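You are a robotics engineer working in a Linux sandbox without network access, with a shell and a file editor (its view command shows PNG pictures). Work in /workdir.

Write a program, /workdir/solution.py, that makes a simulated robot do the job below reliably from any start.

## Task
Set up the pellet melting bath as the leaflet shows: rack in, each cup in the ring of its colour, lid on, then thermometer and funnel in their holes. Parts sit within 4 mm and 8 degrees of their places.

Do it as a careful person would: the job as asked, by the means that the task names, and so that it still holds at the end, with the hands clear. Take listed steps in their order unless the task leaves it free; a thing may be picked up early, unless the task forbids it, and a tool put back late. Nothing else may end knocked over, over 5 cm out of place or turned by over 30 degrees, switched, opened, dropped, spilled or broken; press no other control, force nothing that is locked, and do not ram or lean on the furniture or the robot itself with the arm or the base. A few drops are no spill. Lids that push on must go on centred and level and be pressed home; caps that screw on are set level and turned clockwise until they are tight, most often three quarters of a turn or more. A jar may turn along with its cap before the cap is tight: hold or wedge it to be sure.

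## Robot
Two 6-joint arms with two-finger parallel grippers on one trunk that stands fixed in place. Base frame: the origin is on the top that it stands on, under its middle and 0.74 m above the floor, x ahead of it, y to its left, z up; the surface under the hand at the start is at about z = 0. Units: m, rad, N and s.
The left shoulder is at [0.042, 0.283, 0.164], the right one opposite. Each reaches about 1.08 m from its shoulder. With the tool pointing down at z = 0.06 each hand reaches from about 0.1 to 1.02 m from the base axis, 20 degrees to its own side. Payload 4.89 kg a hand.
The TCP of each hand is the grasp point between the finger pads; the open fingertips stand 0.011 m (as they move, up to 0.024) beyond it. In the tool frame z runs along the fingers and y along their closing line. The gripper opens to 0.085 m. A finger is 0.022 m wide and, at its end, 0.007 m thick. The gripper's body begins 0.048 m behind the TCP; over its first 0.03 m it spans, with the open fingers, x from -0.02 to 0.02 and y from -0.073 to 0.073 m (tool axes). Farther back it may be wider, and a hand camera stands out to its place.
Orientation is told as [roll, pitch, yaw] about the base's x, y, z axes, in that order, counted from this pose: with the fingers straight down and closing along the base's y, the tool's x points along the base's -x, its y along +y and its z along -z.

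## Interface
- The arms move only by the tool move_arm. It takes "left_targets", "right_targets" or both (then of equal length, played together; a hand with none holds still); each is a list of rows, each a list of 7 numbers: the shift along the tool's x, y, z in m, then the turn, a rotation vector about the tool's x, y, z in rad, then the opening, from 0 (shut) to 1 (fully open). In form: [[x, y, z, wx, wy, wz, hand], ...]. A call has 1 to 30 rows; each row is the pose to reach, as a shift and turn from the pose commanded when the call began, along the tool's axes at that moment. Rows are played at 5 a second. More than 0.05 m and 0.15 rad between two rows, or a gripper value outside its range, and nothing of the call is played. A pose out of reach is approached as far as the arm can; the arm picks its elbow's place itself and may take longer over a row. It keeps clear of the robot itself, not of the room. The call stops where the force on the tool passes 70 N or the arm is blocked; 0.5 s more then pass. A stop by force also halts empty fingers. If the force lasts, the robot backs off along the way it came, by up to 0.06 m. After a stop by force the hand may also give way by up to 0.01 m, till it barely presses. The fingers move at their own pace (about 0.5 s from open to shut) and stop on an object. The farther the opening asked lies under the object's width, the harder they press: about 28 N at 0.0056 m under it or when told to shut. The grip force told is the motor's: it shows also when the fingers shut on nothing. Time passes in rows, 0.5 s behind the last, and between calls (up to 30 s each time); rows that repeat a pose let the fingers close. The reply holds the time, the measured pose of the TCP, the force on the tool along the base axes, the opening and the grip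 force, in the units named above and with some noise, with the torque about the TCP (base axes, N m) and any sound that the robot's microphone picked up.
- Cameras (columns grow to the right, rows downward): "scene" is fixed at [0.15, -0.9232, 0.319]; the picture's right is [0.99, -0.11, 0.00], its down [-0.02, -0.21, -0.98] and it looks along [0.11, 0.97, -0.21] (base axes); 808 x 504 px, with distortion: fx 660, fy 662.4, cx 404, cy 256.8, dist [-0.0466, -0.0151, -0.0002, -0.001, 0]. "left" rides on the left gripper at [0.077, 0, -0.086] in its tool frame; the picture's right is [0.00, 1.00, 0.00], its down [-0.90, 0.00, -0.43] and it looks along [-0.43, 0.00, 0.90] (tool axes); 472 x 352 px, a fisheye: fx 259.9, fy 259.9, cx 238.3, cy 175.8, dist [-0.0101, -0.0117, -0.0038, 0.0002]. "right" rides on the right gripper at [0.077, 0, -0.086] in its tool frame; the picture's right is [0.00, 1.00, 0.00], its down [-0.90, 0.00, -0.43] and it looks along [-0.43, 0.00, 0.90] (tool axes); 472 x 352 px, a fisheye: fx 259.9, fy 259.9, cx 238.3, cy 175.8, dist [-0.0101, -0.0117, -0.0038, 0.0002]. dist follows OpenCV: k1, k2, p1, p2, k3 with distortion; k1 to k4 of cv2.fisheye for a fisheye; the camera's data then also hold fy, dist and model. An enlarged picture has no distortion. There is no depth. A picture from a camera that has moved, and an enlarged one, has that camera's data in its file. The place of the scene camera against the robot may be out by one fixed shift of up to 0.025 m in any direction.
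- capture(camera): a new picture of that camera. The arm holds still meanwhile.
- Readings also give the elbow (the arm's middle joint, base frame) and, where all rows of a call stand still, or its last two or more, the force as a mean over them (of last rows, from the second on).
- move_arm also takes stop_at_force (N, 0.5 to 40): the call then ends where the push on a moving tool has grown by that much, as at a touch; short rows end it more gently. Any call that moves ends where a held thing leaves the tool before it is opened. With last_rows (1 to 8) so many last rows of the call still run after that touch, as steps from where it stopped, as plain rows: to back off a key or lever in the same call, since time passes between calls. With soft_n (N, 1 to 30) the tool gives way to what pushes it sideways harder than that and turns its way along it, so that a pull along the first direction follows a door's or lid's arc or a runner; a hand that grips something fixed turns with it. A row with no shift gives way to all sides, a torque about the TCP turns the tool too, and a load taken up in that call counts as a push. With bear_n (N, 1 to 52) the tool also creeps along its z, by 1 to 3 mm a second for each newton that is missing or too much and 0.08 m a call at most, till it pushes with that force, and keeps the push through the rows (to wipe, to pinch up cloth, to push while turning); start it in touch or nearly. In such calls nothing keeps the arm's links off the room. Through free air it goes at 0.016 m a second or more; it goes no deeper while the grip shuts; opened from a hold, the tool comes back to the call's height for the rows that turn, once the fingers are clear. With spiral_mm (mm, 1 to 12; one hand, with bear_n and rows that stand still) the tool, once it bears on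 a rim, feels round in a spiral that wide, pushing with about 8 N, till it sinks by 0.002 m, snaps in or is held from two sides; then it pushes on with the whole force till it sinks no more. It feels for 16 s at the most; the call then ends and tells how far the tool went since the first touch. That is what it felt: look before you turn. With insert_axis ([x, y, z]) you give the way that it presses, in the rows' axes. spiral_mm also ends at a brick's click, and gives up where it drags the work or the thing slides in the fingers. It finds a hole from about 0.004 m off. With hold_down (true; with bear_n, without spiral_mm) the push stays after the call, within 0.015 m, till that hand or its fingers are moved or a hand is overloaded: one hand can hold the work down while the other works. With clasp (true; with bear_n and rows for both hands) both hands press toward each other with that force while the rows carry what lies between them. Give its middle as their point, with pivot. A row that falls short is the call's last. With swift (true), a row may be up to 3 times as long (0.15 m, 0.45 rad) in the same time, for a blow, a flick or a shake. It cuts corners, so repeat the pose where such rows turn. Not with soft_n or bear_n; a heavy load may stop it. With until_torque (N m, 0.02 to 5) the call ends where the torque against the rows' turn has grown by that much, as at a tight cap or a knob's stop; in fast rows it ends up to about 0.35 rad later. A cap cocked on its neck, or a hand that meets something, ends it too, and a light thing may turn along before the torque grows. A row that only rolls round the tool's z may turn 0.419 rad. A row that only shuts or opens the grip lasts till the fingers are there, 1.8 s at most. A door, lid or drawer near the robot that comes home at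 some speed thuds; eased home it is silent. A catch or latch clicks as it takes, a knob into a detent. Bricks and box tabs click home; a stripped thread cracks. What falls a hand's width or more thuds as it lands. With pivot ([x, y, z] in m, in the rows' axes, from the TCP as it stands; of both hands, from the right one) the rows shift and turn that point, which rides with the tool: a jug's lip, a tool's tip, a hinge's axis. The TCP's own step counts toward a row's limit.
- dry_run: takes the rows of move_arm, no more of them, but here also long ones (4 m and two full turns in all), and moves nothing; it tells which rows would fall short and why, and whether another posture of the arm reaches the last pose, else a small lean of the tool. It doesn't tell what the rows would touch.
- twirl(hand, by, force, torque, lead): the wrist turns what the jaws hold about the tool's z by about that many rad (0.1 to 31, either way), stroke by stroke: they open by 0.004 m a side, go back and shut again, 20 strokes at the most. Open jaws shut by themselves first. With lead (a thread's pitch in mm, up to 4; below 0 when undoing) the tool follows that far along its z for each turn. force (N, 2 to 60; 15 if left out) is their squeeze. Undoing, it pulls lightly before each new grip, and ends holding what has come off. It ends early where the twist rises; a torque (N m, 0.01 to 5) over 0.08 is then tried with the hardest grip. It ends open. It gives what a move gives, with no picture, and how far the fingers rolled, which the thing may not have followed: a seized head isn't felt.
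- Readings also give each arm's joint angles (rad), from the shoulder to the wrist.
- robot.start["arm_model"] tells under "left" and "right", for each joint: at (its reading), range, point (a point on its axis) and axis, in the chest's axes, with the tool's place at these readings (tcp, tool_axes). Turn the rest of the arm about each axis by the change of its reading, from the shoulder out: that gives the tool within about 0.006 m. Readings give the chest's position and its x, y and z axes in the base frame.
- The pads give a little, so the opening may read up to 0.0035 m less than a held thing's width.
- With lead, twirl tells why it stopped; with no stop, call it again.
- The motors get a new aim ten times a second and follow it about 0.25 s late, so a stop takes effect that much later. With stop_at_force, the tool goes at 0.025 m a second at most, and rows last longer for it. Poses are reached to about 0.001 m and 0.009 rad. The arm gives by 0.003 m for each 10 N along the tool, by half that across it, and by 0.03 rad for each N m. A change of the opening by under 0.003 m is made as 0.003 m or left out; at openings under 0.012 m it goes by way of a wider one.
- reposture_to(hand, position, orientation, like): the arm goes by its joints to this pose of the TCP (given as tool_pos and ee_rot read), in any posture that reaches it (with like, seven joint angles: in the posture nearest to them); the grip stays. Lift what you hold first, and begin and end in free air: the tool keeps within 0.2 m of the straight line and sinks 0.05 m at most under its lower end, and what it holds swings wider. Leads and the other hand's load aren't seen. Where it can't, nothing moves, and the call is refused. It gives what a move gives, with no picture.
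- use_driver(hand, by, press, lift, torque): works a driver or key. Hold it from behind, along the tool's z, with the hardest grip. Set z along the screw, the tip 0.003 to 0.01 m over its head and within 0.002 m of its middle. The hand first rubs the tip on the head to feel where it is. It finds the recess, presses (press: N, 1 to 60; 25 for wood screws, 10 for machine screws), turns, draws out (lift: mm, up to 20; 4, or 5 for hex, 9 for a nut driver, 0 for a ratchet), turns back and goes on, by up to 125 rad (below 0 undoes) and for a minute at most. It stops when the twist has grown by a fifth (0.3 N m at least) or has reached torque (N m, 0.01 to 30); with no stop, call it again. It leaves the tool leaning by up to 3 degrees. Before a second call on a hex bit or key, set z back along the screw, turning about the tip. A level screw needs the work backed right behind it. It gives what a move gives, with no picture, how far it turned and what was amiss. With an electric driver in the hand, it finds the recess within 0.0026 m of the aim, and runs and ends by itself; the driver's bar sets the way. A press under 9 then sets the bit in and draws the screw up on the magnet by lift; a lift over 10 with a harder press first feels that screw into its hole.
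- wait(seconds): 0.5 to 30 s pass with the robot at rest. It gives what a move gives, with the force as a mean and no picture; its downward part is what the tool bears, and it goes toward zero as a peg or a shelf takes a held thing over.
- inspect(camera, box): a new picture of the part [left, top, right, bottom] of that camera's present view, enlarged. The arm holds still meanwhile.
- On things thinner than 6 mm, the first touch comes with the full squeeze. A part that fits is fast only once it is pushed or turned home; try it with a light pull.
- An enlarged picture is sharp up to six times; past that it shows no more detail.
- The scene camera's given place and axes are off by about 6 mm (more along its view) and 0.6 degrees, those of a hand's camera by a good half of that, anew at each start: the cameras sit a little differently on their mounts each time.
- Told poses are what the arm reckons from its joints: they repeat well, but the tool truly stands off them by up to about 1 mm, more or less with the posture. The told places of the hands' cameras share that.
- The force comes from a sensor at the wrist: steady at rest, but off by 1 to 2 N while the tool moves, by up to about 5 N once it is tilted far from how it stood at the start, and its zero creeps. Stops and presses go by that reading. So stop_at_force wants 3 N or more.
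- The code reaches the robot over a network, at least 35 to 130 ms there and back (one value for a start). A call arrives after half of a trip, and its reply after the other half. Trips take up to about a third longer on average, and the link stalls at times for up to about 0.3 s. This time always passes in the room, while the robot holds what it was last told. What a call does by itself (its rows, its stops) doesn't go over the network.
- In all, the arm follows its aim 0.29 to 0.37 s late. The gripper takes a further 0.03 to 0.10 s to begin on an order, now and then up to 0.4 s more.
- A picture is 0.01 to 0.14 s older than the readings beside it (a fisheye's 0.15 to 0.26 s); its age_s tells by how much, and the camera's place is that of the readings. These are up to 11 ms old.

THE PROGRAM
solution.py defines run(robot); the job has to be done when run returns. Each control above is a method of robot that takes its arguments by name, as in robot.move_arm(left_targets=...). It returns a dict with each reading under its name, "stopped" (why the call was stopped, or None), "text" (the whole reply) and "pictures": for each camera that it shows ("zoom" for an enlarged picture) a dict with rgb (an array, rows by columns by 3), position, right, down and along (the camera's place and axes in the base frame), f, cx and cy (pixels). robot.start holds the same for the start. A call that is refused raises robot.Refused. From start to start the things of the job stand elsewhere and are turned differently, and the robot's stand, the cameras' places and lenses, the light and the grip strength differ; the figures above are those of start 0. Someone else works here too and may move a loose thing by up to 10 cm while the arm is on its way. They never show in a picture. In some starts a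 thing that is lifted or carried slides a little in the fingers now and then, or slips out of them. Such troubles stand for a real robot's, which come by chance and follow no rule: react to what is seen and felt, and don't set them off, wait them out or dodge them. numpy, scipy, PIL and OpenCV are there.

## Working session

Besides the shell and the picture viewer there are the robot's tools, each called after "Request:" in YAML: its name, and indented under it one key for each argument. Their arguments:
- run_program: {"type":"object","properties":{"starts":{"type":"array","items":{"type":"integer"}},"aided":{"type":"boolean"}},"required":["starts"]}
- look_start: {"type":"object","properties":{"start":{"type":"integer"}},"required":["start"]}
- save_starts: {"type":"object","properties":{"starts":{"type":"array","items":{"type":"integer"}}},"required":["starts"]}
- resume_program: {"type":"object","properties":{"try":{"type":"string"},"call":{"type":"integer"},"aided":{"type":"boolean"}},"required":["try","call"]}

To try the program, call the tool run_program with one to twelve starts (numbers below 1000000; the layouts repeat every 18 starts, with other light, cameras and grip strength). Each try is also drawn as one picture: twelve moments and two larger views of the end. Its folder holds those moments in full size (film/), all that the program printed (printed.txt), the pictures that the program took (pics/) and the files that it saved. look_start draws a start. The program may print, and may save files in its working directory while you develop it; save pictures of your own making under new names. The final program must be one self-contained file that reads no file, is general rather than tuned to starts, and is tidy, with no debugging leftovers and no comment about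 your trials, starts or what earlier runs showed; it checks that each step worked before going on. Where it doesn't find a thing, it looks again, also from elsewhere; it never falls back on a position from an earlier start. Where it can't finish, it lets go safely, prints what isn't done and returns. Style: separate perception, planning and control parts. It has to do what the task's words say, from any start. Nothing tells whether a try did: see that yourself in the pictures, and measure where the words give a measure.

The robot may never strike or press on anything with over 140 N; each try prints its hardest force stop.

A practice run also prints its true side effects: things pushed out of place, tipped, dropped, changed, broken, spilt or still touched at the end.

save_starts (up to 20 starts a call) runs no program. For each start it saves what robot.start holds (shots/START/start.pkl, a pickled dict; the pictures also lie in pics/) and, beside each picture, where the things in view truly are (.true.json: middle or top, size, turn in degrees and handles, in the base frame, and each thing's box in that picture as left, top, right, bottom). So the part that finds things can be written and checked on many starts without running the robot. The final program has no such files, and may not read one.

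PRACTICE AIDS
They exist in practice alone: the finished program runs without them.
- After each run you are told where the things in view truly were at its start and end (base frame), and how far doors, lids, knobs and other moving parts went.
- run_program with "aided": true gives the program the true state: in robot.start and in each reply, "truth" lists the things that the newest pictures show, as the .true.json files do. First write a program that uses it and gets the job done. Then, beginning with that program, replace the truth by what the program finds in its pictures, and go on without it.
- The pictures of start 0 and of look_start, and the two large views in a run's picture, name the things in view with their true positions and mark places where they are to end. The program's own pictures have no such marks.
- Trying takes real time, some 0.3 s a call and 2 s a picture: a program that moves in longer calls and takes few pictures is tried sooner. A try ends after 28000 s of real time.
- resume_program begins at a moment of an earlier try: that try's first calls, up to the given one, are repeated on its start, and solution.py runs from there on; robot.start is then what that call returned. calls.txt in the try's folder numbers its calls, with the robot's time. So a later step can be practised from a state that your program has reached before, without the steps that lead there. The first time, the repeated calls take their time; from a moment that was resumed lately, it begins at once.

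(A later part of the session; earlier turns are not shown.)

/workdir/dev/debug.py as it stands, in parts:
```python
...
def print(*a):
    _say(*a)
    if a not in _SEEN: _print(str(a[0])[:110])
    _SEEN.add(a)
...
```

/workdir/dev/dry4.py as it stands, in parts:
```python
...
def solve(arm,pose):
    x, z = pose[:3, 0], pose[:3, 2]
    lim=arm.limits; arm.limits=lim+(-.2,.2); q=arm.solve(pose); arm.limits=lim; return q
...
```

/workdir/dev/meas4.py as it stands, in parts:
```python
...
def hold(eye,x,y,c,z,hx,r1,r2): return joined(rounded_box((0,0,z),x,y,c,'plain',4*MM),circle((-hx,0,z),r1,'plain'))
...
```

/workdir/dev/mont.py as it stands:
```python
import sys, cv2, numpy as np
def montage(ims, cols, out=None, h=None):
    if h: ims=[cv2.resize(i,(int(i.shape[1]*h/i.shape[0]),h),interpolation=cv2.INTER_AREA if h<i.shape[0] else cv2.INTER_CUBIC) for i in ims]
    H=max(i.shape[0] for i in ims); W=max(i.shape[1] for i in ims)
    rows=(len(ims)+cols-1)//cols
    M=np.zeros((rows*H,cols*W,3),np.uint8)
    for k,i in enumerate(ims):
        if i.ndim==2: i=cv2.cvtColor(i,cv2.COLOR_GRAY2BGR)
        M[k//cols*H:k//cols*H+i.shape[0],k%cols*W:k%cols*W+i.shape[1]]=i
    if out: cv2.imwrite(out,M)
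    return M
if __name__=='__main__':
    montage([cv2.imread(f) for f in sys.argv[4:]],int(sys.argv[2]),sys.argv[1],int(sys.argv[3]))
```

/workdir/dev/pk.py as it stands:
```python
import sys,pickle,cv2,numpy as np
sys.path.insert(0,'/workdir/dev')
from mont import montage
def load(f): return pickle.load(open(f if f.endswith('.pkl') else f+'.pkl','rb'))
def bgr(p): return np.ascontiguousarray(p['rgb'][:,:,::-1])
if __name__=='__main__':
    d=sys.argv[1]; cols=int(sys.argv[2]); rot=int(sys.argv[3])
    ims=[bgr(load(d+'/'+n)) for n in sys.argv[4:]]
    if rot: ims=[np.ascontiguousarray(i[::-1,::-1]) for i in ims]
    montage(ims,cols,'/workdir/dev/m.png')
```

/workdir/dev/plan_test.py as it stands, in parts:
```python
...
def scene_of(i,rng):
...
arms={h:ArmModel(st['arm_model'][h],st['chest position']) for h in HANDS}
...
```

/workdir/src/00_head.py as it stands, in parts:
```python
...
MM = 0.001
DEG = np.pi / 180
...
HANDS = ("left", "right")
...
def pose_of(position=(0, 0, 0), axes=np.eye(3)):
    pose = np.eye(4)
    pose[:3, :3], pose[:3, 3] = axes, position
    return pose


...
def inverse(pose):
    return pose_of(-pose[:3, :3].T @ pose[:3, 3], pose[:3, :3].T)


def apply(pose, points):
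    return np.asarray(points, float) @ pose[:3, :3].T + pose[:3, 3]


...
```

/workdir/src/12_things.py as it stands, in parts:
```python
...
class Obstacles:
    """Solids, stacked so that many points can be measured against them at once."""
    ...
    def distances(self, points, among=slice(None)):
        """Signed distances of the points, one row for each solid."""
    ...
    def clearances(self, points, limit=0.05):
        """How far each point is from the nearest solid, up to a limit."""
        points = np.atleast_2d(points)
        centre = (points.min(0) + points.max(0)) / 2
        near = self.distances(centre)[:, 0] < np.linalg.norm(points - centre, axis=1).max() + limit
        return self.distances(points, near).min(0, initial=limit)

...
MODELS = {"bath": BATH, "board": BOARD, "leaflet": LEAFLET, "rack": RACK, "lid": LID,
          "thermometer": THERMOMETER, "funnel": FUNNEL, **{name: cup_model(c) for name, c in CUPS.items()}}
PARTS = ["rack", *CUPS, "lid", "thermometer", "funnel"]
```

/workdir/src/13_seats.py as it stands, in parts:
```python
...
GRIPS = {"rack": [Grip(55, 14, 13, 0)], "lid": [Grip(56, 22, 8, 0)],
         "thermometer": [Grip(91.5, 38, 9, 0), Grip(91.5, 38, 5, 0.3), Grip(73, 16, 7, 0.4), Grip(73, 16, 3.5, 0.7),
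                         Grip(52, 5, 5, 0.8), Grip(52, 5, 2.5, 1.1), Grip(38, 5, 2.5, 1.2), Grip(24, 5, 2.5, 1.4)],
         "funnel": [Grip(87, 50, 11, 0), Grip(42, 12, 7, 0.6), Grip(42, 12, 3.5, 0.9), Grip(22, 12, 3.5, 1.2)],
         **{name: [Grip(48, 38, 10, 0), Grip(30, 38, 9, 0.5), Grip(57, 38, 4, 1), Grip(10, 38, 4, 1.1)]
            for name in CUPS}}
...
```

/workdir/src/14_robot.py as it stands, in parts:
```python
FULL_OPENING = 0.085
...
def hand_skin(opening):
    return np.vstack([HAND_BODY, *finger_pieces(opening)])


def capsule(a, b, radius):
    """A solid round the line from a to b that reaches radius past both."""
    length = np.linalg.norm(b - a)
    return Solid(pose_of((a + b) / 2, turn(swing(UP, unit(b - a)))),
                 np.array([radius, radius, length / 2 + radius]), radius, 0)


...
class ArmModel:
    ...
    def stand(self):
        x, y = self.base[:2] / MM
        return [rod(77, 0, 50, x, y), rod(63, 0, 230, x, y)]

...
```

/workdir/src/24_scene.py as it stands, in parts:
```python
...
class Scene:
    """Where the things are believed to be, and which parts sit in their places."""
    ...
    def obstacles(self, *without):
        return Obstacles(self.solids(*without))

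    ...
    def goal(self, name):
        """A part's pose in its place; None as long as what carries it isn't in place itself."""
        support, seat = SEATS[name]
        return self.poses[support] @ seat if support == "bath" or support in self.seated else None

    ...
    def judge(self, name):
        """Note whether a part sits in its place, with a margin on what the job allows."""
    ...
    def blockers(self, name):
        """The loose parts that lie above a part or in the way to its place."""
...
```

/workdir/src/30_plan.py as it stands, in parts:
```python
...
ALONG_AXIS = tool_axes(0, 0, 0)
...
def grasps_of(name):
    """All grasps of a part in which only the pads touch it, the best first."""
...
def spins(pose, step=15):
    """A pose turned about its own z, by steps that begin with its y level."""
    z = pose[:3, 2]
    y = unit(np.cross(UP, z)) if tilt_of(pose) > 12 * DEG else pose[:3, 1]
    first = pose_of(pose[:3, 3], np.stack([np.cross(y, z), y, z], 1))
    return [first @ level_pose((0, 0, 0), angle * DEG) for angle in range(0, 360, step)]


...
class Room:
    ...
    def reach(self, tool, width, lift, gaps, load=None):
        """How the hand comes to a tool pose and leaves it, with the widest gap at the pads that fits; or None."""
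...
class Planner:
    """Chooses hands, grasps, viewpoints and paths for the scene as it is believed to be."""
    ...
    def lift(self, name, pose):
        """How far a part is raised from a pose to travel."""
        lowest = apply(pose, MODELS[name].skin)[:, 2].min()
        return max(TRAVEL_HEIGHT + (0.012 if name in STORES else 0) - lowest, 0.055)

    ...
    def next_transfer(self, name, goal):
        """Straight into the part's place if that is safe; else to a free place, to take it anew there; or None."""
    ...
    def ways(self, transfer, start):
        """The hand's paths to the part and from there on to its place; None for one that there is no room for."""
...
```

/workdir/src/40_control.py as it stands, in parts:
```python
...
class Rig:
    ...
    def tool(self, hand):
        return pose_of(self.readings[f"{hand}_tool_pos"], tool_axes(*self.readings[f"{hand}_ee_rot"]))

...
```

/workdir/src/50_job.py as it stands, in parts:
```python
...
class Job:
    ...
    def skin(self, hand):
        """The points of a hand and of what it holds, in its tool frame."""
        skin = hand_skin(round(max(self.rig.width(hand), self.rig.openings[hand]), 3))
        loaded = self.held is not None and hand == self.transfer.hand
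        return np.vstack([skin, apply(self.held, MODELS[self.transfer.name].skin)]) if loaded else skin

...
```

```bash
cd /workdir && cat dev/plan_test.py dev/plan_why.py dev/lib.py dev/debug.py build.py dev/sub.py; ls dev runs
```

```text
exec(open('/workdir/dev/lib.py').read())
def scene_of(i,rng):
    T={}
    for k in (i,i+18):
      for c in ['scene','left','right']:
        for t in json.load(open(f'shots/{k}/pics/000_{c}.true.json'))['things']: T[t['name']]=t
    sc=Scene()
    for n in ['bath','leaflet','lid','rack','funnel',*CUPS,'thermometer']:
        t=T.get(TRUE[n]) or dict(centre=[.169,.293,.011],yaw=0,tilt=79)
        if n=='bath' and TRUE[n] not in T: t=dict(centre=[.346,-.105,.033],yaw=-90,tilt=0)
        opts=[]
        for a in (range(0,360,10) if t['tilt'] else [0]):
            ax=turn(t['tilt']*DEG*heading(a*DEG))@turn(t['yaw']*DEG*UP); p=pose_of(np.array(t['centre'])-ax@(0,0,MID[n]*MM),ax)
            opts.append((abs(overlap(MODELS[n],p,sc.obstacles()))+rng.random()*.001,p))
        sc.poses[n]=min(opts,key=lambda o:o[0])[1]
        if n=='bath': sc.poses['board']=sc.poses['bath']
    return sc
st=pickle.load(open('shots/0/start.pkl','rb'))
arms={h:ArmModel(st['arm_model'][h],st['chest position']) for h in HANDS}
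if __name__=='__main__':
  for i in map(int,sys.argv[1:]):
    sc=scene_of(i,np.random.default_rng(i)); P=Planner(arms,sc); out=[]; t0=time.time()
    for k in range(14):
        w=[n for n in PARTS if n not in sc.seated]
        if not w: break
        b=sc.blockers(w[0]); n,g=(b[0],None) if b else (w[0],sc.goal(w[0]))
        t=P.next_transfer(n,g)
        if t is None: out.append('FAIL '+n); break
        held=inverse(t.pick.tool)@sc.poses[n]
        r1=next(P.room(t.hand).routes(P.parks[t.hand],t.pick.behind,hand_skin(t.pick.opening)),None)
        lo=t.place.above if MODELS[n].round else shifted(t.place.above,0.02*UP-0.045*t.place.above[:3,0])
        r2=next(P.room(t.hand,n).routes(t.pick.above,lo,np.vstack([hand_skin(t.grasp.width),apply(held,MODELS[n].skin)])),None)
        out.append(f"{n[:5]}:{t.hand[0]}{'' if t.final else '(stage %d,%d)'%tuple(t.target[:2,3]/MM)}{'' if t.grasp.width==GRIPS[n][0].width*MM else ' w%d'%(t.grasp.width/MM)} b{t.grasp.lean/DEG:.0f} c{t.cost:.1f}{'' if r1 else ' NOROUTE1'}{'' if r2 else ' NOROUTE2'}")
        sc.poses[n]=t.target; sc.judge(n)
    print(i,' | '.join(out),'%.0fs'%(time.time()-t0),flush=True)
__name__='x'
exec(open('/workdir/dev/plan_test.py').read())
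def parts(room,tool,skin):
    joints=room.arm.solve(tool)
    if joints is None: return None
    points, links = apply(tool, skin), room.arm.links(joints)
    margins = 0.05 * np.maximum(0.02 - skin[:, 2], 0)
    hand = room.obstacles.clearances(points) - margins
    own = Obstacles(room.arm.stand() + [capsule(*link) for link in links[:4]]).clearances(points[::5]) - 12 * MM
    cores = np.vstack([np.linspace(a, b, 9) for a, b, _ in links])
    arm = room.obstacles.clearances(cores, 0.15) - np.repeat([link[2] for link in links], 9) - 12 * MM
    return np.array([hand.min(),own.min(),arm.min()])/MM, int(room.obstacles.distances(points[hand.argmin()]).argmin()), arm.argmin()//9
for i in map(int,sys.argv[2:]):
    sc=scene_of(i,np.random.default_rng(i)); P=Planner(arms,sc); n=sys.argv[1]; p=sc.poses[n]
    print(i,'foot',p[:3,3]/MM,'axis',p[:3,2], 'blockers',sc.blockers('rack'))
    for g in grasps_of(n):
        for h in HANDS:
            room=P.room(h,n); res=[]
            for s in spins(p):
                t=s@g.hold
                if t[2,2]<-.3 and abs(t[2,1])<.6:
                    r=parts(room,t,hand_skin(g.width+.012)); rr=room.reach(t,g.width,P.lift(n,p),(.011,.006))
                    if r: res.append((r[0].min(),r,rr and round(rr.cost,1)))
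            if res and max(res,key=lambda r:r[0])[0]>-6: b=max(res,key=lambda r:r[0]); print('  ',h,'w%d b%d'%(round(g.width/MM),round(g.lean/DEG)),b[1][0].round(0),b[1][1:],b[2])
import sys,glob,pickle,time,os,json
sys.path.insert(0,'/workdir/dev')
from pk import load,bgr
from mont import montage
for _f in sorted(glob.glob('/workdir/src/*.py')): exec(compile(open(_f).read(),_f,'exec'))
np.set_printoptions(precision=2,suppress=True,linewidth=200)
TRUE={'rack':'cup rack','lid':'bath lid','thermometer':'dial thermometer','funnel':'filling funnel','bath':'melting bath','leaflet':'bath leaflet',**{n:n.replace(' cup',' pellet cup') for n in CUPS}}
MID={'rack':34,'lid':32.5,'thermometer':48.5,'funnel':47,'bath':24,'leaflet':132.5,**{n:30 for n in CUPS}}
def draw(model,pose,view,k=1,im=None,col=(255,0,255),others=()):
    if im is None: im=cv2.resize(bgr(view.picture),None,fx=k,fy=k,interpolation=cv2.INTER_CUBIC)
    o=visible_outline(model,pose,view,others)
    for u,v in view.project(o.points):
        if 0<u<2000 and 0<v<2000: cv2.circle(im,(int(round((u+.5)*k-.5)),int(round((v+.5)*k-.5))),1 if k>1 or not view.fisheye else 0,col,-1)
    return im
def err(name,pose,T):
    t=T.get(TRUE[name])
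    if t is None: return 'no truth'
    d=(apply(pose,(0,0,MID[name]*MM))-t['centre'])/MM
    s=f"d={d.round(1)} tilt {tilt_of(pose)/DEG:.1f}/{t['tilt']}"
    if not MODELS[name].round: s+=f" dyaw {wrap(yaw_of(pose)-t['yaw']*DEG)/DEG:.1f}"
    return s
_st=pickle.load(open('/workdir/shots/0/start.pkl','rb')); ARMS={h:ArmModel(_st['arm_model'][h],_st['chest position']) for h in HANDS}
class Run:
    def __init__(s,d):
        s.d=d if d.startswith('runs') else (glob.glob(f'/workdir/runs/{d}') or glob.glob(f'/workdir/runs/{d}*'))[0]; D=pickle.load(open(s.d+'/views.p','rb')); s.recs={r['call']:r for r in D['views']}
        s.cams={h:Camera(None) for h in HANDS}
        for h in HANDS: s.cams[h].mount,s.cams[h].grey=D['cams'][h]
        s.files=sorted([f for f in glob.glob(s.d+'/pics/*.png') if not os.path.basename(f).startswith('000_')],key=lambda f:int(os.path.basename(f).split('_')[0]))
        s.file={c:f for c,f in zip(sorted(s.recs),s.files)}
    def view(s,c):
        r=s.recs[c]; v=View(dict(r['pic'],rgb=cv2.imread(s.file[c])[:,:,::-1]),s.cams[r['hand']],r['opening'],r.get('arms') and Obstacles([Solid(*x) for x in r['arms']]) or Obstacles(ARMS[r['hand']].solids(ARMS[r['hand']].solve(r['tool']),False)) ); v.rec=r; v.call=c; return v
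    def scene(s,c):
        sc=Scene(); sc.poses=dict(s.recs[c]['poses']); sc.seated=set(s.recs[c]['seated']); return sc
    def true_pose(s,c,n,like=None):
        t=s.recs[c]['truth'][TRUE[n]]; ax=like[:3,:3] if like is not None and t['tilt']>1 else turn(t['yaw']*DEG*UP)
        return pose_of(np.array(t['centre'])-ax@(0,0,MID[n]*MM),ax)
def label(im,t): cv2.putText(im,str(t),(4,16),0,.5,(0,0,0),3); cv2.putText(im,str(t),(4,16),0,.5,(0,255,255),1); return im


# ---------------------------------------------------------------- development hooks
import pickle as _pickle, time as _time, traceback as _tb
np.set_printoptions(precision=1, suppress=True, linewidth=200)
_TRUE={'rack':'cup rack','lid':'bath lid','thermometer':'dial thermometer','funnel':'filling funnel','bath':'melting bath','leaflet':'bath leaflet',**{n:n.replace(' cup',' pellet cup') for n in CUPS}}
_MID={'rack':34,'lid':32.5,'thermometer':48.5,'funnel':47,'bath':24,'leaflet':132.5,**{n:30 for n in CUPS}}
class _D: calls=0; truth={}; views=[]; job=None; t0=0; log=[]
def _err(name,pose):
    t=_D.truth.get(_TRUE.get(name))
    if t is None or pose is None: return ''
    d=(apply(pose,(0,0,_MID[name]*MM))-t['centre'])/MM
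    s=f"err={d.round(1)} tilt {tilt_of(pose)/DEG:.1f}/{t['tilt']}"
    if not MODELS[name].round: s+=f" dyaw {wrap(yaw_of(pose)-t['yaw']*DEG)/DEG:.1f}"
    return s
_LOG=open('log.txt','w')
def _say(*a): _print(f'[{_D.calls}|{_time.process_time()-_D.t0:.0f}|{_time.time()-_D.w0:.0f}]',*a,file=_LOG,flush=True)
_print=print
_SEEN=set()
def print(*a):
    _say(*a)
    if a not in _SEEN: _print(str(a[0])[:110])
    _SEEN.add(a)
class _Robot:
    def __init__(s,r): s.r=r; s.start=r.start; s.Refused=r.Refused; s.note(r.start)
    def note(s,rep):
        t=rep.get('truth') or []
        if isinstance(t,dict): t=t.get('things',[])
        for x in t:
            o=_D.truth.get(x['name']); held=_D.job and _D.job.transfer and _TRUE[_D.job.transfer.name]==x['name']
            if o and x['name'] in _TRUE.values() and not held and np.linalg.norm(np.subtract(o['centre'],x['centre']))>0.003: _say('   TRUTH MOVED',x['name'],o['centre'],o['tilt'],'->',x['centre'],x['tilt'])
            _D.truth[x['name']]=x
    def __getattr__(s,k):
        def f(**kw):
            rep=getattr(s.r,k)(**kw); _D.calls+=1; s.note(rep)
            if k=='move_arm':
                h='left' if 'left_targets' in kw else 'right'; o={a:b for a,b in kw.items() if 'targets' not in a and a!='insert_axis'}
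                _D.log.append(f"{_D.calls} {h} rows={len(kw[h+'_targets'])} g={kw[h+'_targets'][-1][6]*85:.1f} {o} -> {rep[h+'_tool_pos']} {rep[h+'_ee_rot']} w={rep[h+'_gripper_width']} gf={rep[h+'_grasp_force']} F={rep[h+'_contact_force']} {rep.get('stopped')} {rep.get('sound','')}")
                if rep.get('stopped') and ('stop_at_force' not in kw or 'force' not in str(rep['stopped']) and 'touch' not in str(rep['stopped'])): _say('   stopped:',rep['stopped'])
                extra=[x for x in rep if not x.startswith(('left','right','chest')) and x not in('stopped','text','time_s','pictures','truth','head pan, tilt') and not x.startswith('stopped')]
                if extra: _say('   extra',{x:rep[x] for x in extra})
            return rep
        return f
def _wrap(cls,name,after=None,before=None):
    old=getattr(cls,name)
    def new(self,*a,**k):
        if before: before(self,*a,**k)
        r=old(self,*a,**k)
        if after: after(self,r,*a,**k)
        return r
    setattr(cls,name,new)
def _view(s,r,picture,camera,opening,arms):
    j=_D.job; hand=[h for h in HANDS if j.rig.cameras[h] is camera][0]; s.call=_D.calls
    f=_tb.extract_stack(limit=8); why=[x.name for x in f if x.name not in('new','_view','view','wide','close','look_at','<genexpr>','step','do')][-2:]
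    _D.views.append(dict(call=_D.calls,hand=hand,pic={k:v for k,v in picture.items() if k!='rgb'},opening=opening,arms=list(zip(arms.poses,arms.halves,arms.corners,arms.walls)),why=why,tool=j.rig.tool(hand),truth=dict(_D.truth),poses=dict(j.scene.poses),seated=set(j.scene.seated),held=j.held,name=j.transfer and j.transfer.name))
_wrap(View,'__init__',_view)
def _track(s,r,name,views): _say(' track',name,r,'%.2f'%(agreement(MODELS[name],s.poses[name],views,s.obstacles(name)) or 0),_err(name,s.poses[name]))
_wrap(Scene,'track',_track)
def _held(s,r,name,tool,held,view,sw):
    if r is None: return _say(' held',name,'NOT FOUND')
    g=pose_gap(held,r,MODELS[name].mark); _say(' held',name,'%.2f'%agreement(MODELS[name],tool@r,[view],s.obstacles(name)),'change',g[:3]/MM,g[3:]/DEG,_err(name,tool@r))
_wrap(Scene,'track_held',_held)
_wrap(Scene,'is_gone',lambda s,r,name,views:r and _say(' gone',name,_err(name,s.poses[name])))
_wrap(Search,'part',lambda s,r,name,*a:_say(' search',name,[round(float(x.score),2) for x in r[:4]],_err(name,r[0].pose) if r else ''))
_wrap(Job,'study',lambda s,r,name:_say(' study',name,r,_err(name,s.scene.poses[name])))
_wrap(Job,'find_part',lambda s,r,name,search:_say(' found',name,name in s.scene.poses and s.scene.poses[name][:3,3]/MM,_err(name,s.scene.poses.get(name))))
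_wrap(Job,'calibrate_cameras',lambda s,r,views:_say(' calibrated',[s.rig.cameras[h].mount[:3,3]/MM for h in HANDS],_err('bath',s.scene.poses['bath']),'leaflet',_err('leaflet',s.scene.poses['leaflet'])))
_wrap(Job,'rehearse',lambda s,r,t:r is not None and _say(' REHEARSAL FAILED at','pick' if r is t.pick.tool else 'place',r[:3,3]/MM,r[:3,2]*10))
_wrap(Rig,'out_of_reach',lambda s,r,hand,poses:r and _say('   dry',hand,sorted(r),'of',len(poses)))
_wrap(Planner,'next_transfer',lambda s,t,name,goal:_say('PLAN',name,'NONE') if t is None else _say('PLAN',name,t.hand,'final' if t.final else f'stage {t.target[:3,3]/MM}',f'w={t.grasp.width/MM:.0f} lean={t.grasp.lean/DEG:.0f} open={t.pick.opening/MM:.0f} cost={t.cost:.2f} ({t.pick.cost:.2f},{t.place.cost:.2f})'))
_wrap(Job,'lower',lambda s,r,*a:_say(' lower: %.1f mm left'%(r/MM),s.rig.readings[s.transfer.hand+'_contact_force'],bool(s.rig.readings['stopped'])))
_wrap(Rig,'press',lambda s,r,hand,*a,**k:_say(' press',a,k,r))
_wrap(Scene,'judge',lambda s,r,name:s.goal(name) is not None and misplacement(MODELS[name],s.poses[name],s.goal(name))[0]<0.02 and _say(' judge',name,r,np.array(misplacement(MODELS[name],s.poses[name],s.goal(name)))/(MM,DEG)))
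def _state(j):
    st=dict(poses=j.scene.poses,seated=j.scene.seated,cams={h:(c.mount,c.grey,{k:v for k,v in c.lens.items() if k!='rgb'}) for h,c in j.rig.cameras.items()},openings=j.rig.openings,hand=j.hand,sure=j.sure,calibrated=j.calibrated,arms={h:a.__dict__ for h,a in j.planner.arms.items()})
    if j.held is None: _pickle.dump(st,open(f'state{_D.calls}.p','wb'))
_wrap(Job,'step',before=_state)
_run=run
def run(robot):
    _D.t0=_time.process_time(); _D.w0=_time.time(); _say(_time.ctime()); r=_Robot(robot)
    try:
        if RESUME:
            st=_pickle.loads(RESUME[1]); _D.calls=RESUME[0]
            j=_D.job=Job.__new__(Job); r.start=dict(r.start,arm_model=RESUME[2],pictures={h:dict(st['cams'][h][2],rgb=np.zeros((352,472,3))) for h in HANDS},**{'chest position':[0,0,.1641]}); Job.__init__(j,r)
            j.scene.poses.update(st['poses']); j.scene.seated|=st['seated']; j.rig.openings=st['openings']; j.hand=st['hand']; j.sure=st['sure']; j.calibrated=st['calibrated']
            for h in HANDS: j.rig.cameras[h].mount,j.rig.cameras[h].grey=st['cams'][h][:2]; j.planner.arms[h].__dict__.update(st['arms'][h])
        else: j=_D.job=Job(r)
        j.do()
    except SystemExit: pass
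    finally:
        _say('END',_D.job.rig.readings['time_s'])
        _pickle.dump(dict(views=_D.views,cams={h:(c.mount,c.grey) for h,c in _D.job.rig.cameras.items()}),open('views.p','wb')); open('moves.txt','w').write('\n'.join(_D.log))
"""build.py [final] [resume RUN CALL] [-x extra.py] [-s STEPS]"""
import sys,glob,pickle
a=sys.argv[1:]
s=''.join(open(f).read() for f in sorted(glob.glob('/workdir/src/*.py')))
if 'final' not in a:
    r=None
    if 'resume' in a:
        i=a.index('resume'); r=(int(a[i+2]),open(f'/workdir/runs/{a[i+1]}/state{a[i+2]}.p','rb').read(),pickle.load(open('/workdir/shots/0/start.pkl','rb'))['arm_model'])
    s+=f'\nRESUME={r!r}\n'+open('/workdir/dev/debug.py').read()
    if '-x' in a: s+=open(a[a.index('-x')+1]).read()
    if '-s' in a: s+=f'\nMOST_STEPS={a[a.index("-s")+1]}\n'
open('/workdir/solution.py','w').write(s); compile(s,'solution.py','exec'); print(len(s.splitlines()),'lines')
def sub(p,*pairs):
    s=open(p).read()
    for a,b in zip(pairs[::2],pairs[1::2]):
        assert a in s,(p,a)
        s=s.replace(a,b)
    open(p,'w').write(s)
def between(p,a,b,new):
    s=open(p).read(); i=s.index(a); j=s.index(b,i+1) if b else len(s)
    open(p,'w').write(s[:i]+new+s[j:])
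dev:
b2.p
ba.py
base.py
bound.p
crop.py
debug.py
dry1.py
dry2.py
dry3.py
dry4.py
dry5.py
held.py
kin0.py
lib.py
m.png
m0.png
m1.png
m2.png
meas2.py
meas3.py
meas4.py
meas5.py
meas6.py
meas7.py
meas8.py
measure.py
mont.py
pk.py
plan_mc.py
plan_test.py
plan_why.py
score.py
show.py
sub.py
t1.py
t2.py
t3.py
tab.py
x_dry.py

runs:
002_start14
004_start4
005_start4
006_start3
007_start11
007_start7
008_start21
009_start4
010_start0
010_start10
010_start11
010_start7
011_start7
012_start1
012_start12
012_start13
012_start14
012_start16
012_start2
012_start22
012_start3
012_start5
012_start6
012_start8
012_start9
013_start12
014_start1
014_start12
014_start8
```

```bash
cd /workdir && export OMP_NUM_THREADS=1 OPENBLAS_NUM_THREADS=1 && for r in 1 14 16; do ls runs/012_start$r | tr '\n' ' '; echo; done
cat > dev/plan_real.py <<'E'
exec(open('/workdir/dev/lib.py').read())
def real_scene(d):
    fs=sorted(glob.glob(f'/workdir/runs/{d}/state*.p'),key=lambda f:int(f.split('state')[-1][:-2]))
    sc=Scene()
    for f in fs:
        st=pickle.load(open(f,'rb'))
        for n,p in st['poses'].items():
            if n not in sc.poses and st['calibrated']: sc.poses[n]=p
    return sc
def play(sc,tag):
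    P=Planner(ARMS,sc); out=[]; t0=time.time()
    for k in range(14):
        w=[n for n in PARTS if n not in sc.seated]
        if not w: break
        b=sc.blockers(w[0]); n,g=(b[0],None) if b else (w[0],sc.goal(w[0]))
        t=P.next_transfer(n,g)
        if t is None: out.append('FAIL '+n); break
        r1,r2=P.ways(t,P.parks[t.hand])
        out.append(f"{n[:5]}:{t.hand[0]}{'' if t.final else '(stage %d,%d)'%tuple(t.target[:2,3]/MM)}{'' if t.grasp.width==GRIPS[n][0].width*MM else ' w%d'%(t.grasp.width/MM)} b{t.grasp.lean/DEG:.0f} c{t.cost:.1f}{'' if r1 else ' NOROUTE1'}{'' if r2 else ' NOROUTE2'}")
        sc.poses[n]=t.target; sc.judge(n)
    print(tag,' | '.join(out),'%.0fs'%(time.time()-t0),flush=True)
if __name__=='__main__':
  for d in sys.argv[1:]:
    sc=real_scene(d); p=sc.poses.get('thermometer'); print(d,list(sc.poses),p is not None and (p[:3,3]/MM,p[:3,2]))
    play(sc,d)
E
(python dev/plan_real.py 012_start1 012_start14 & python dev/plan_real.py 012_start16 012_start9; wait)
```

```text
calls.txt film film.png log.txt moves.txt pics printed.txt solution.py state102.p state124.p state147.p state169.p state171.p state172.p state173.p state174.p state175.p state176.p state177.p state178.p state179.p state180.p state181.p state182.p state183.p state184.p state185.p state186.p state187.p state188.p state189.p state190.p state191.p state192.p state2.p state36.p state57.p state79.p views.p 
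calls.txt film film.png log.txt moves.txt pics printed.txt solution.py state103.p state126.p state137.p state155.p state177.p state199.p state2.p state203.p state204.p state218.p state232.p state246.p state260.p state274.p state288.p state302.p state316.p state330.p state36.p state57.p state80.p views.p 
calls.txt film film.png log.txt moves.txt pics printed.txt solution.py state109.p state131.p state141.p state158.p state183.p state196.p state2.p state210.p state224.p state238.p state252.p state266.p state280.p state294.p state308.p state322.p state40.p state62.p state73.p state86.p views.p 
012_start1 ['bath', 'board', 'leaflet', 'lid', 'rack', 'funnel', 'thermometer', 'yellow cup', 'black cup', 'brown cup', 'white cup'] (array([204.99, 267.56,  19.59]), array([-0.  ,  1.  , -0.01]))
012_start1 rack:l b0 c0.1 | yello:l b0 c0.1 | black:r b0 c0.2 | white:r b0 c0.2 | brown:l b0 c0.2 | lid:r b0 c0.2 | therm:r(stage 261,381) w16 b90 c7.3 NOROUTE1 | therm:l b30 c1.7 | funne:l b0 c0.2 12s
012_start16 ['bath', 'board', 'leaflet', 'lid', 'rack', 'funnel', 'thermometer', 'yellow cup', 'black cup', 'brown cup', 'white cup'] (array([212.59, 150.27,   9.9 ]), array([-0.02,  0.98,  0.19]))
012_start16 rack:l b0 c0.5 | yello:r b0 c0.1 | black:r b0 c0.1 | white:r b30 c2.2 | brown:r b0 c0.0 | lid:r b0 c0.1 | therm:l(stage 261,281) b75 c4.1 | therm:l b30 c1.8 | funne:r b0 c0.3 18s
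012_start14 ['bath', 'board', 'leaflet', 'lid', 'rack', 'funnel', 'thermometer', 'yellow cup', 'black cup', 'brown cup', 'white cup'] (array([167.66, 274.11,   1.74]), array([0.91, 0.32, 0.28]))
012_start14 rack:l b0 c0.2 | yello:r b-15 c1.1 | black:l b0 c0.3 | white:r b0 c0.7 | brown:l b0 c0.2 | lid:r b0 c0.1 | therm:l b15 c1.9 | funne:l b0 c0.3 16s
012_start9 ['bath', 'board', 'leaflet', 'lid', 'rack', 'funnel', 'thermometer', 'yellow cup', 'black cup', 'brown cup', 'white cup'] (array([164.73, 244.85,   1.86]), array([0.07, 0.98, 0.18]))
012_start9 rack:l b0 c0.5 | yello:l b0 c0.3 | black:r b0 c0.1 | white:r b-15 c1.2 | brown:r b0 c0.2 | lid:r b0 c0.1 | therm:l(stage 225,340) w11 b-90 c5.7 | therm:l b30 c1.7 | funne:r b0 c0.3 17s
```

View /workdir/runs/012_start1/film.png

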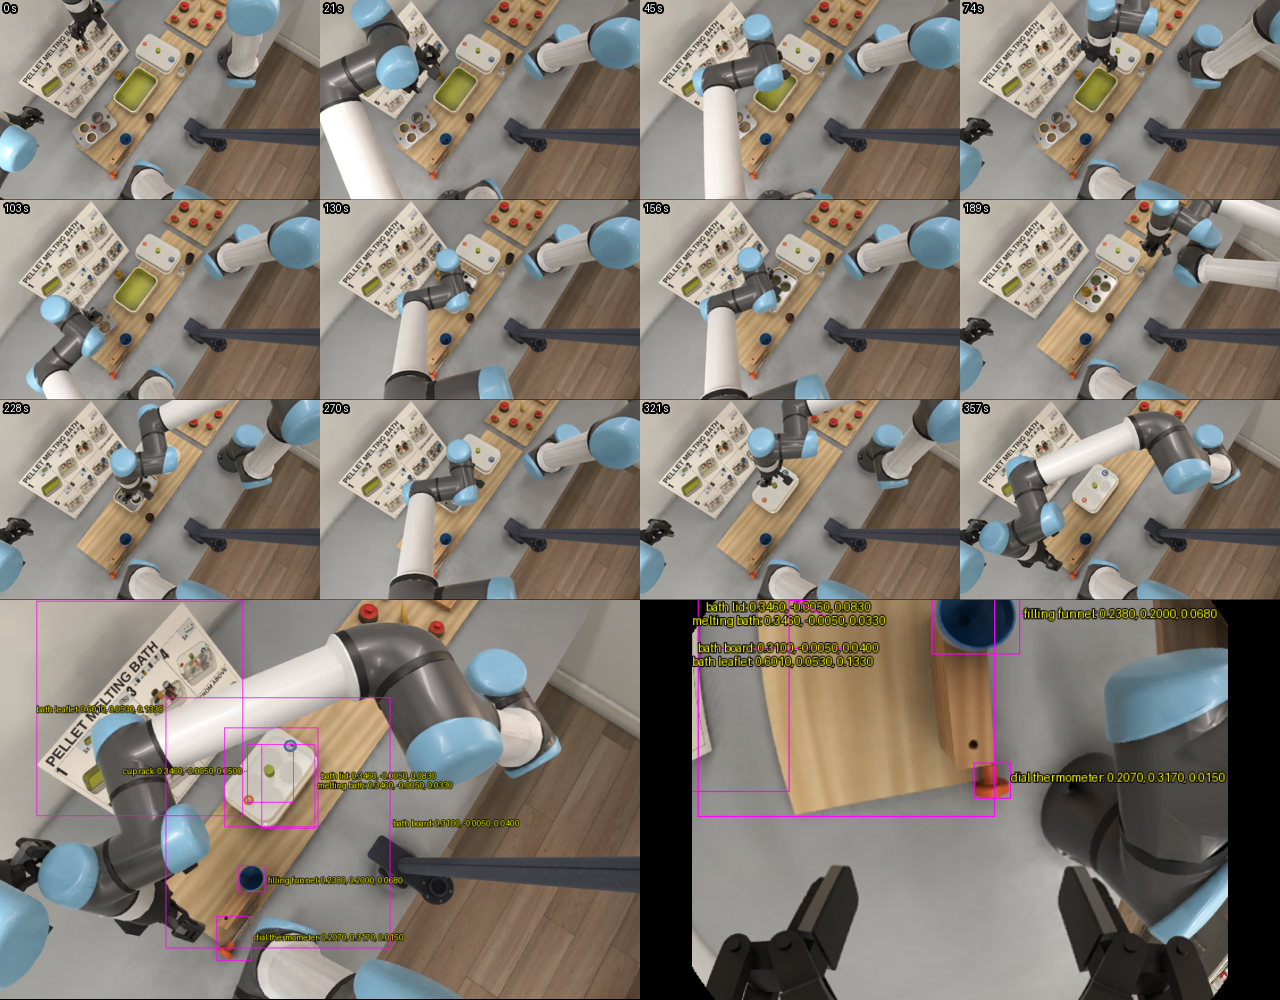

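```bash
cd /workdir && python -c "
import cv2,numpy as np
ims=[cv2.resize(cv2.imread(f'shots/{k}/pics/000_scene.png'),(606,378)) for k in (1,14,16,8)]
cv2.imwrite('dev/m.png',np.vstack([np.hstack(ims[:2]),np.hstack(ims[2:])]))"
```

```text
(no output)
```

View /workdir/dev/m.png

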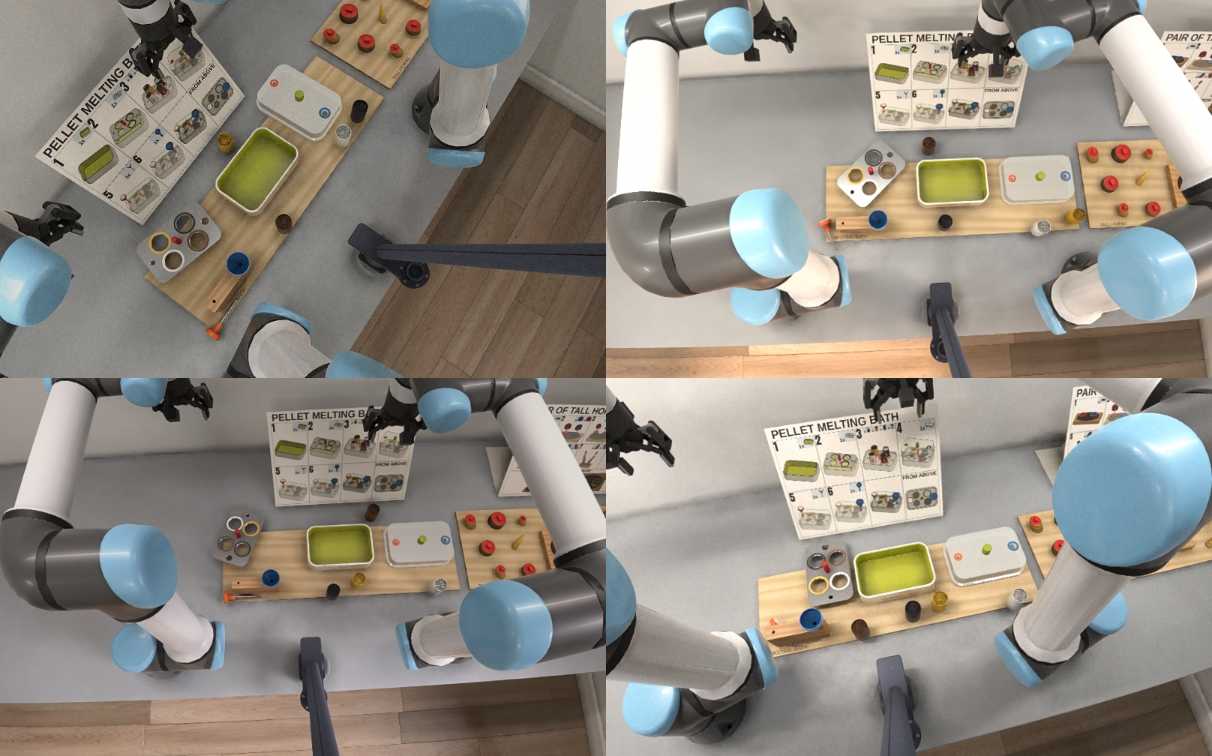

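```bash
cd /workdir && export OMP_NUM_THREADS=1 OPENBLAS_NUM_THREADS=1 && cat > dev/plan_why.py <<'E'
__name__='x'
exec(open('/workdir/dev/plan_real.py').read())
exec(open('/workdir/dev/plan_test.py').read().split('\n',1)[1])
def parts(room,tool,skin):
    joints=room.arm.solve(tool)
    if joints is None: return None
    points, links = apply(tool, skin), room.arm.links(joints)
    hand = room.obstacles.clearances(points) - 0.05 * np.maximum(0.02 - skin[:, 2], 0)
    cores = np.array([link[0] + share * (link[1] - link[0]) for link in links for share in np.arange(9) / 8])
    radii = np.repeat([link[2] for link in links], 9)
    arm = room.obstacles.clearances(cores, 0.15) - radii - 12 * MM
    body = Obstacles(room.arm.stand() + [capsule(*link) for link in links[:4]])
    own = min(body.clearances(np.vstack([points[::7], apply(tool, hand_skin(FULL_OPENING)[::7])])).min(),
              (body.distances(cores[36:], slice(5)) - radii[36:]).min() - 6 * MM)
    return np.array([hand.min(),(own-12*MM)/2,arm.min()])/MM, int(room.obstacles.distances(points[hand.argmin()]).argmin()), arm.argmin()//9, (skin[hand.argmin()]/MM).round(), tool[:3,2].round(2)
for i in sys.argv[2:]:
    sc=real_scene(i) if '_' in i else scene_of(int(i),np.random.default_rng(int(i)))
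    n=sys.argv[1]
    for k in PARTS[:PARTS.index(n)]: sc.poses[k]=sc.goal(k); sc.judge(k)
    P=Planner(arms,sc); p=sc.poses[n]
    print(i,'foot',p[:3,3]/MM,'axis',p[:3,2])
    for g in grasps_of(n):
        for h in HANDS:
            room=P.room(h,n); res=[]
            for s in spins(p):
                t=s@g.hold
                if t[2,2]<-.3 and abs(t[2,1])<.6:
                    r=parts(room,t,hand_skin(g.width+.007)); rr=room.reach(t,g.width,P.lift(n,p),(.011,.006,.0035),apply(inverse(g.hold),MODELS[n].skin))
                    if r: res.append((r[0].min(),r,rr and round(rr.cost,1)))
            if res and max(res,key=lambda r:r[0])[0]>-3: b=max(res,key=lambda r:r[0]); print('  ',h,'w%d h%d b%d'%(round(g.width/MM),g.hold[2,3]/MM,round(g.lean/DEG)),b[1][0].round(0),*b[1][1:],b[2])
E
python dev/plan_why.py thermometer 012_start1 | head -70
```

```text
012_start1 foot [204.99 267.56  19.59] axis [-0.    1.   -0.01]
   right w38 h95 b-75 [ 4. 19.  9.] 32 2 [-20. -70. -88.] [ 0.   -0.27 -0.96] None
   right w38 h95 b75 [ 4. 19.  9.] 32 2 [ 20.  70. -88.] [ 0.   -0.27 -0.96] None
   right w38 h91 b-90 [-1. 19.  1.] 32 5 [-20. -70. -88.] [ 0.   -0.01 -1.  ] None
   right w38 h91 b90 [-1. 19.  1.] 32 5 [ 20.  70. -88.] [ 0.   -0.01 -1.  ] None
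   right w38 h96 b-75 [ 2. 19.  8.] 32 2 [-20. -70. -88.] [ 0.   -0.27 -0.96] None
   right w38 h96 b75 [ 2. 19.  8.] 32 2 [ 20.  70. -88.] [ 0.   -0.27 -0.96] None
   left w38 h91 b-90 [-1. -2. 57.] 9 0 [-7. 30. 22.] [-0.26 -0.01 -0.97] None
   right w38 h91 b-90 [-1. 19. 47.] 9 5 [-7. 30. 22.] [-0.26 -0.01 -0.97] None
   left w38 h91 b90 [-1.  2. 57.] 9 0 [  7. -30.  22.] [-0.26 -0.01 -0.97] None
   right w38 h91 b90 [-1. 19. 47.] 9 5 [  7. -30.  22.] [-0.26 -0.01 -0.97] None
   left w16 h73 b-90 [-0. -1. 66.] 9 0 [11. 19. 24.] [-0.26 -0.01 -0.97] None
   right w16 h73 b-90 [-0. 19. 44.] 9 5 [11. 19. 24.] [-0.26 -0.01 -0.97] None
   left w16 h73 b90 [-0.  3. 66.] 9 0 [-11. -19.  24.] [-0.26 -0.01 -0.97] None
   right w16 h73 b90 [-0. 19. 44.] 9 5 [-11. -19.  24.] [-0.26 -0.01 -0.97] None
   left w16 h73 b-90 [-1. 11. 69.] 9 6 [11. 19. 24.] [-0.5  -0.01 -0.87] None
   right w16 h73 b-90 [ 3. 19. 47.] 9 5 [11. 19. 24.] [-0.26 -0.01 -0.97] 2.3
   left w16 h73 b90 [ 3.  2. 66.] 9 0 [-11. -19.  24.] [-0.26 -0.01 -0.97] None
   right w16 h73 b90 [ 3. 19. 47.] 9 5 [-11. -19.  24.] [-0.26 -0.01 -0.97] 2.1
   left w11 h91 b-90 [ 2. 19. 60.] 10 6 [ 20. -41. -29.] [-0.87 -0.01 -0.5 ] None
   right w11 h91 b-90 [ 2. 19. 34.] 10 4 [ 20. -41. -29.] [-0.87 -0.01 -0.5 ] None
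   left w11 h91 b-90 [ 2.  2. 58.] 10 0 [ 20.  41. -29.] [-0.26 -0.01 -0.97] None
   right w11 h91 b-90 [ 2. 19. 60.] 10 2 [ 20.  41. -29.] [-0.26 -0.01 -0.97] None
   left w5 h13 b-120 [-3.  1. 51.] 10 6 [-20.  38. -29.] [ 0.43  0.5  -0.75] None
   left w5 h13 b120 [-3.  1. 51.] 10 6 [ 20. -38. -29.] [ 0.43  0.5  -0.75] None
```

```bash
cd /workdir && export OMP_NUM_THREADS=1 OPENBLAS_NUM_THREADS=1 && cat > dev/park_test.py <<'E'
__name__='x'
exec(open('/workdir/dev/plan_real.py').read())
exec(open('/workdir/dev/plan_test.py').read().split('\n',1)[1])
print(ARMS['left'].limits.T)
for park in eval(sys.argv[1]):
  print(park, ARMS['left'].solve(pose_of(park,ALONG_AXIS)))
  for i in sys.argv[2:]:
    sc=real_scene(i) if '_' in i else scene_of(int(i),np.random.default_rng(int(i)))
    n='thermometer'
    for k in PARTS[:PARTS.index(n)]: sc.poses[k]=sc.goal(k); sc.judge(k)
    P=Planner(arms,sc); P.parks={h:pose_of((park[0],-a.side*park[1],park[2]),ALONG_AXIS) for h,a in arms.items()}
    t=P.next_transfer(n,sc.goal(n))
    if t is None: print('   ',i,'FAIL'); continue
    r1,r2=P.ways(t,P.parks[t.hand])
    print('   ',i,f"{n[:5]}:{t.hand[0]}{'' if t.final else '(stage %d,%d)'%tuple(t.target[:2,3]/MM)}{'' if t.grasp.width==GRIPS[n][0].width*MM else ' w%d'%(t.grasp.width/MM)} b{t.grasp.lean/DEG:.0f} c{t.cost:.1f}{'' if r1 else ' NOROUTE1'}{'' if r2 else ' NOROUTE2'}",flush=True)
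E
(python dev/park_test.py "[(0.41,0.38,0.42),(0.33,0.36,0.56)]" 012_start1 012_start9 1 14 16 > /tmp/a.txt & python dev/park_test.py "[(0.38,0.3,0.54),(0.3,0.28,0.57)]" 012_start1 012_start9 1 14 16 > /tmp/b.txt; wait; cat /tmp/a.txt /tmp/b.txt)
```

```text
[[-2.91 -1.6   0.09 -1.09 -2.91 -2.99]
 [ 2.91  1.89  2.8   4.7   2.91  2.99]]
(0.41, 0.38, 0.42) [-0.28 -0.37  1.68  1.31  1.57 -0.28]
    012_start1 therm:r(stage 261,381) w16 b90 c7.3 NOROUTE1
    012_start9 therm:l(stage 225,340) w11 b-90 c5.7
    1 FAIL
    14 FAIL
    16 FAIL
(0.33, 0.36, 0.56) [-0.29 -0.39  1.29  0.89  1.57 -0.29]
    012_start1 therm:r(stage 341,381) w16 b90 c7.3
    012_start9 therm:l(stage 225,340) w11 b-90 c5.7
    1 FAIL
    14 FAIL
    16 FAIL
[[-2.91 -1.6   0.09 -1.09 -2.91 -2.99]
 [ 2.91  1.89  2.8   4.7   2.91  2.99]]
(0.38, 0.3, 0.54) [-0.04 -0.28  1.29  1.01  1.57 -0.04]
    012_start1 therm:r(stage 261,381) b90 c6.6
    012_start9 therm:l(stage 241,301) w16 b90 c5.9
    1 therm:r(stage 299,365) b105 c6.9
    14 therm:r(stage 319,325) w11 b-90 c7.8
    16 FAIL
(0.3, 0.28, 0.57) [ 0.03 -0.38  1.25  0.87  1.57  0.03]
    012_start1 therm:r(stage 261,381) b90 c6.3
    012_start9 therm:l(stage 241,301) w16 b90 c5.9
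    1 therm:r(stage 261,381) w16 b90 c6.5
    14 therm:r(stage 319,325) w11 b-90 c7.8
    16 FAIL
```

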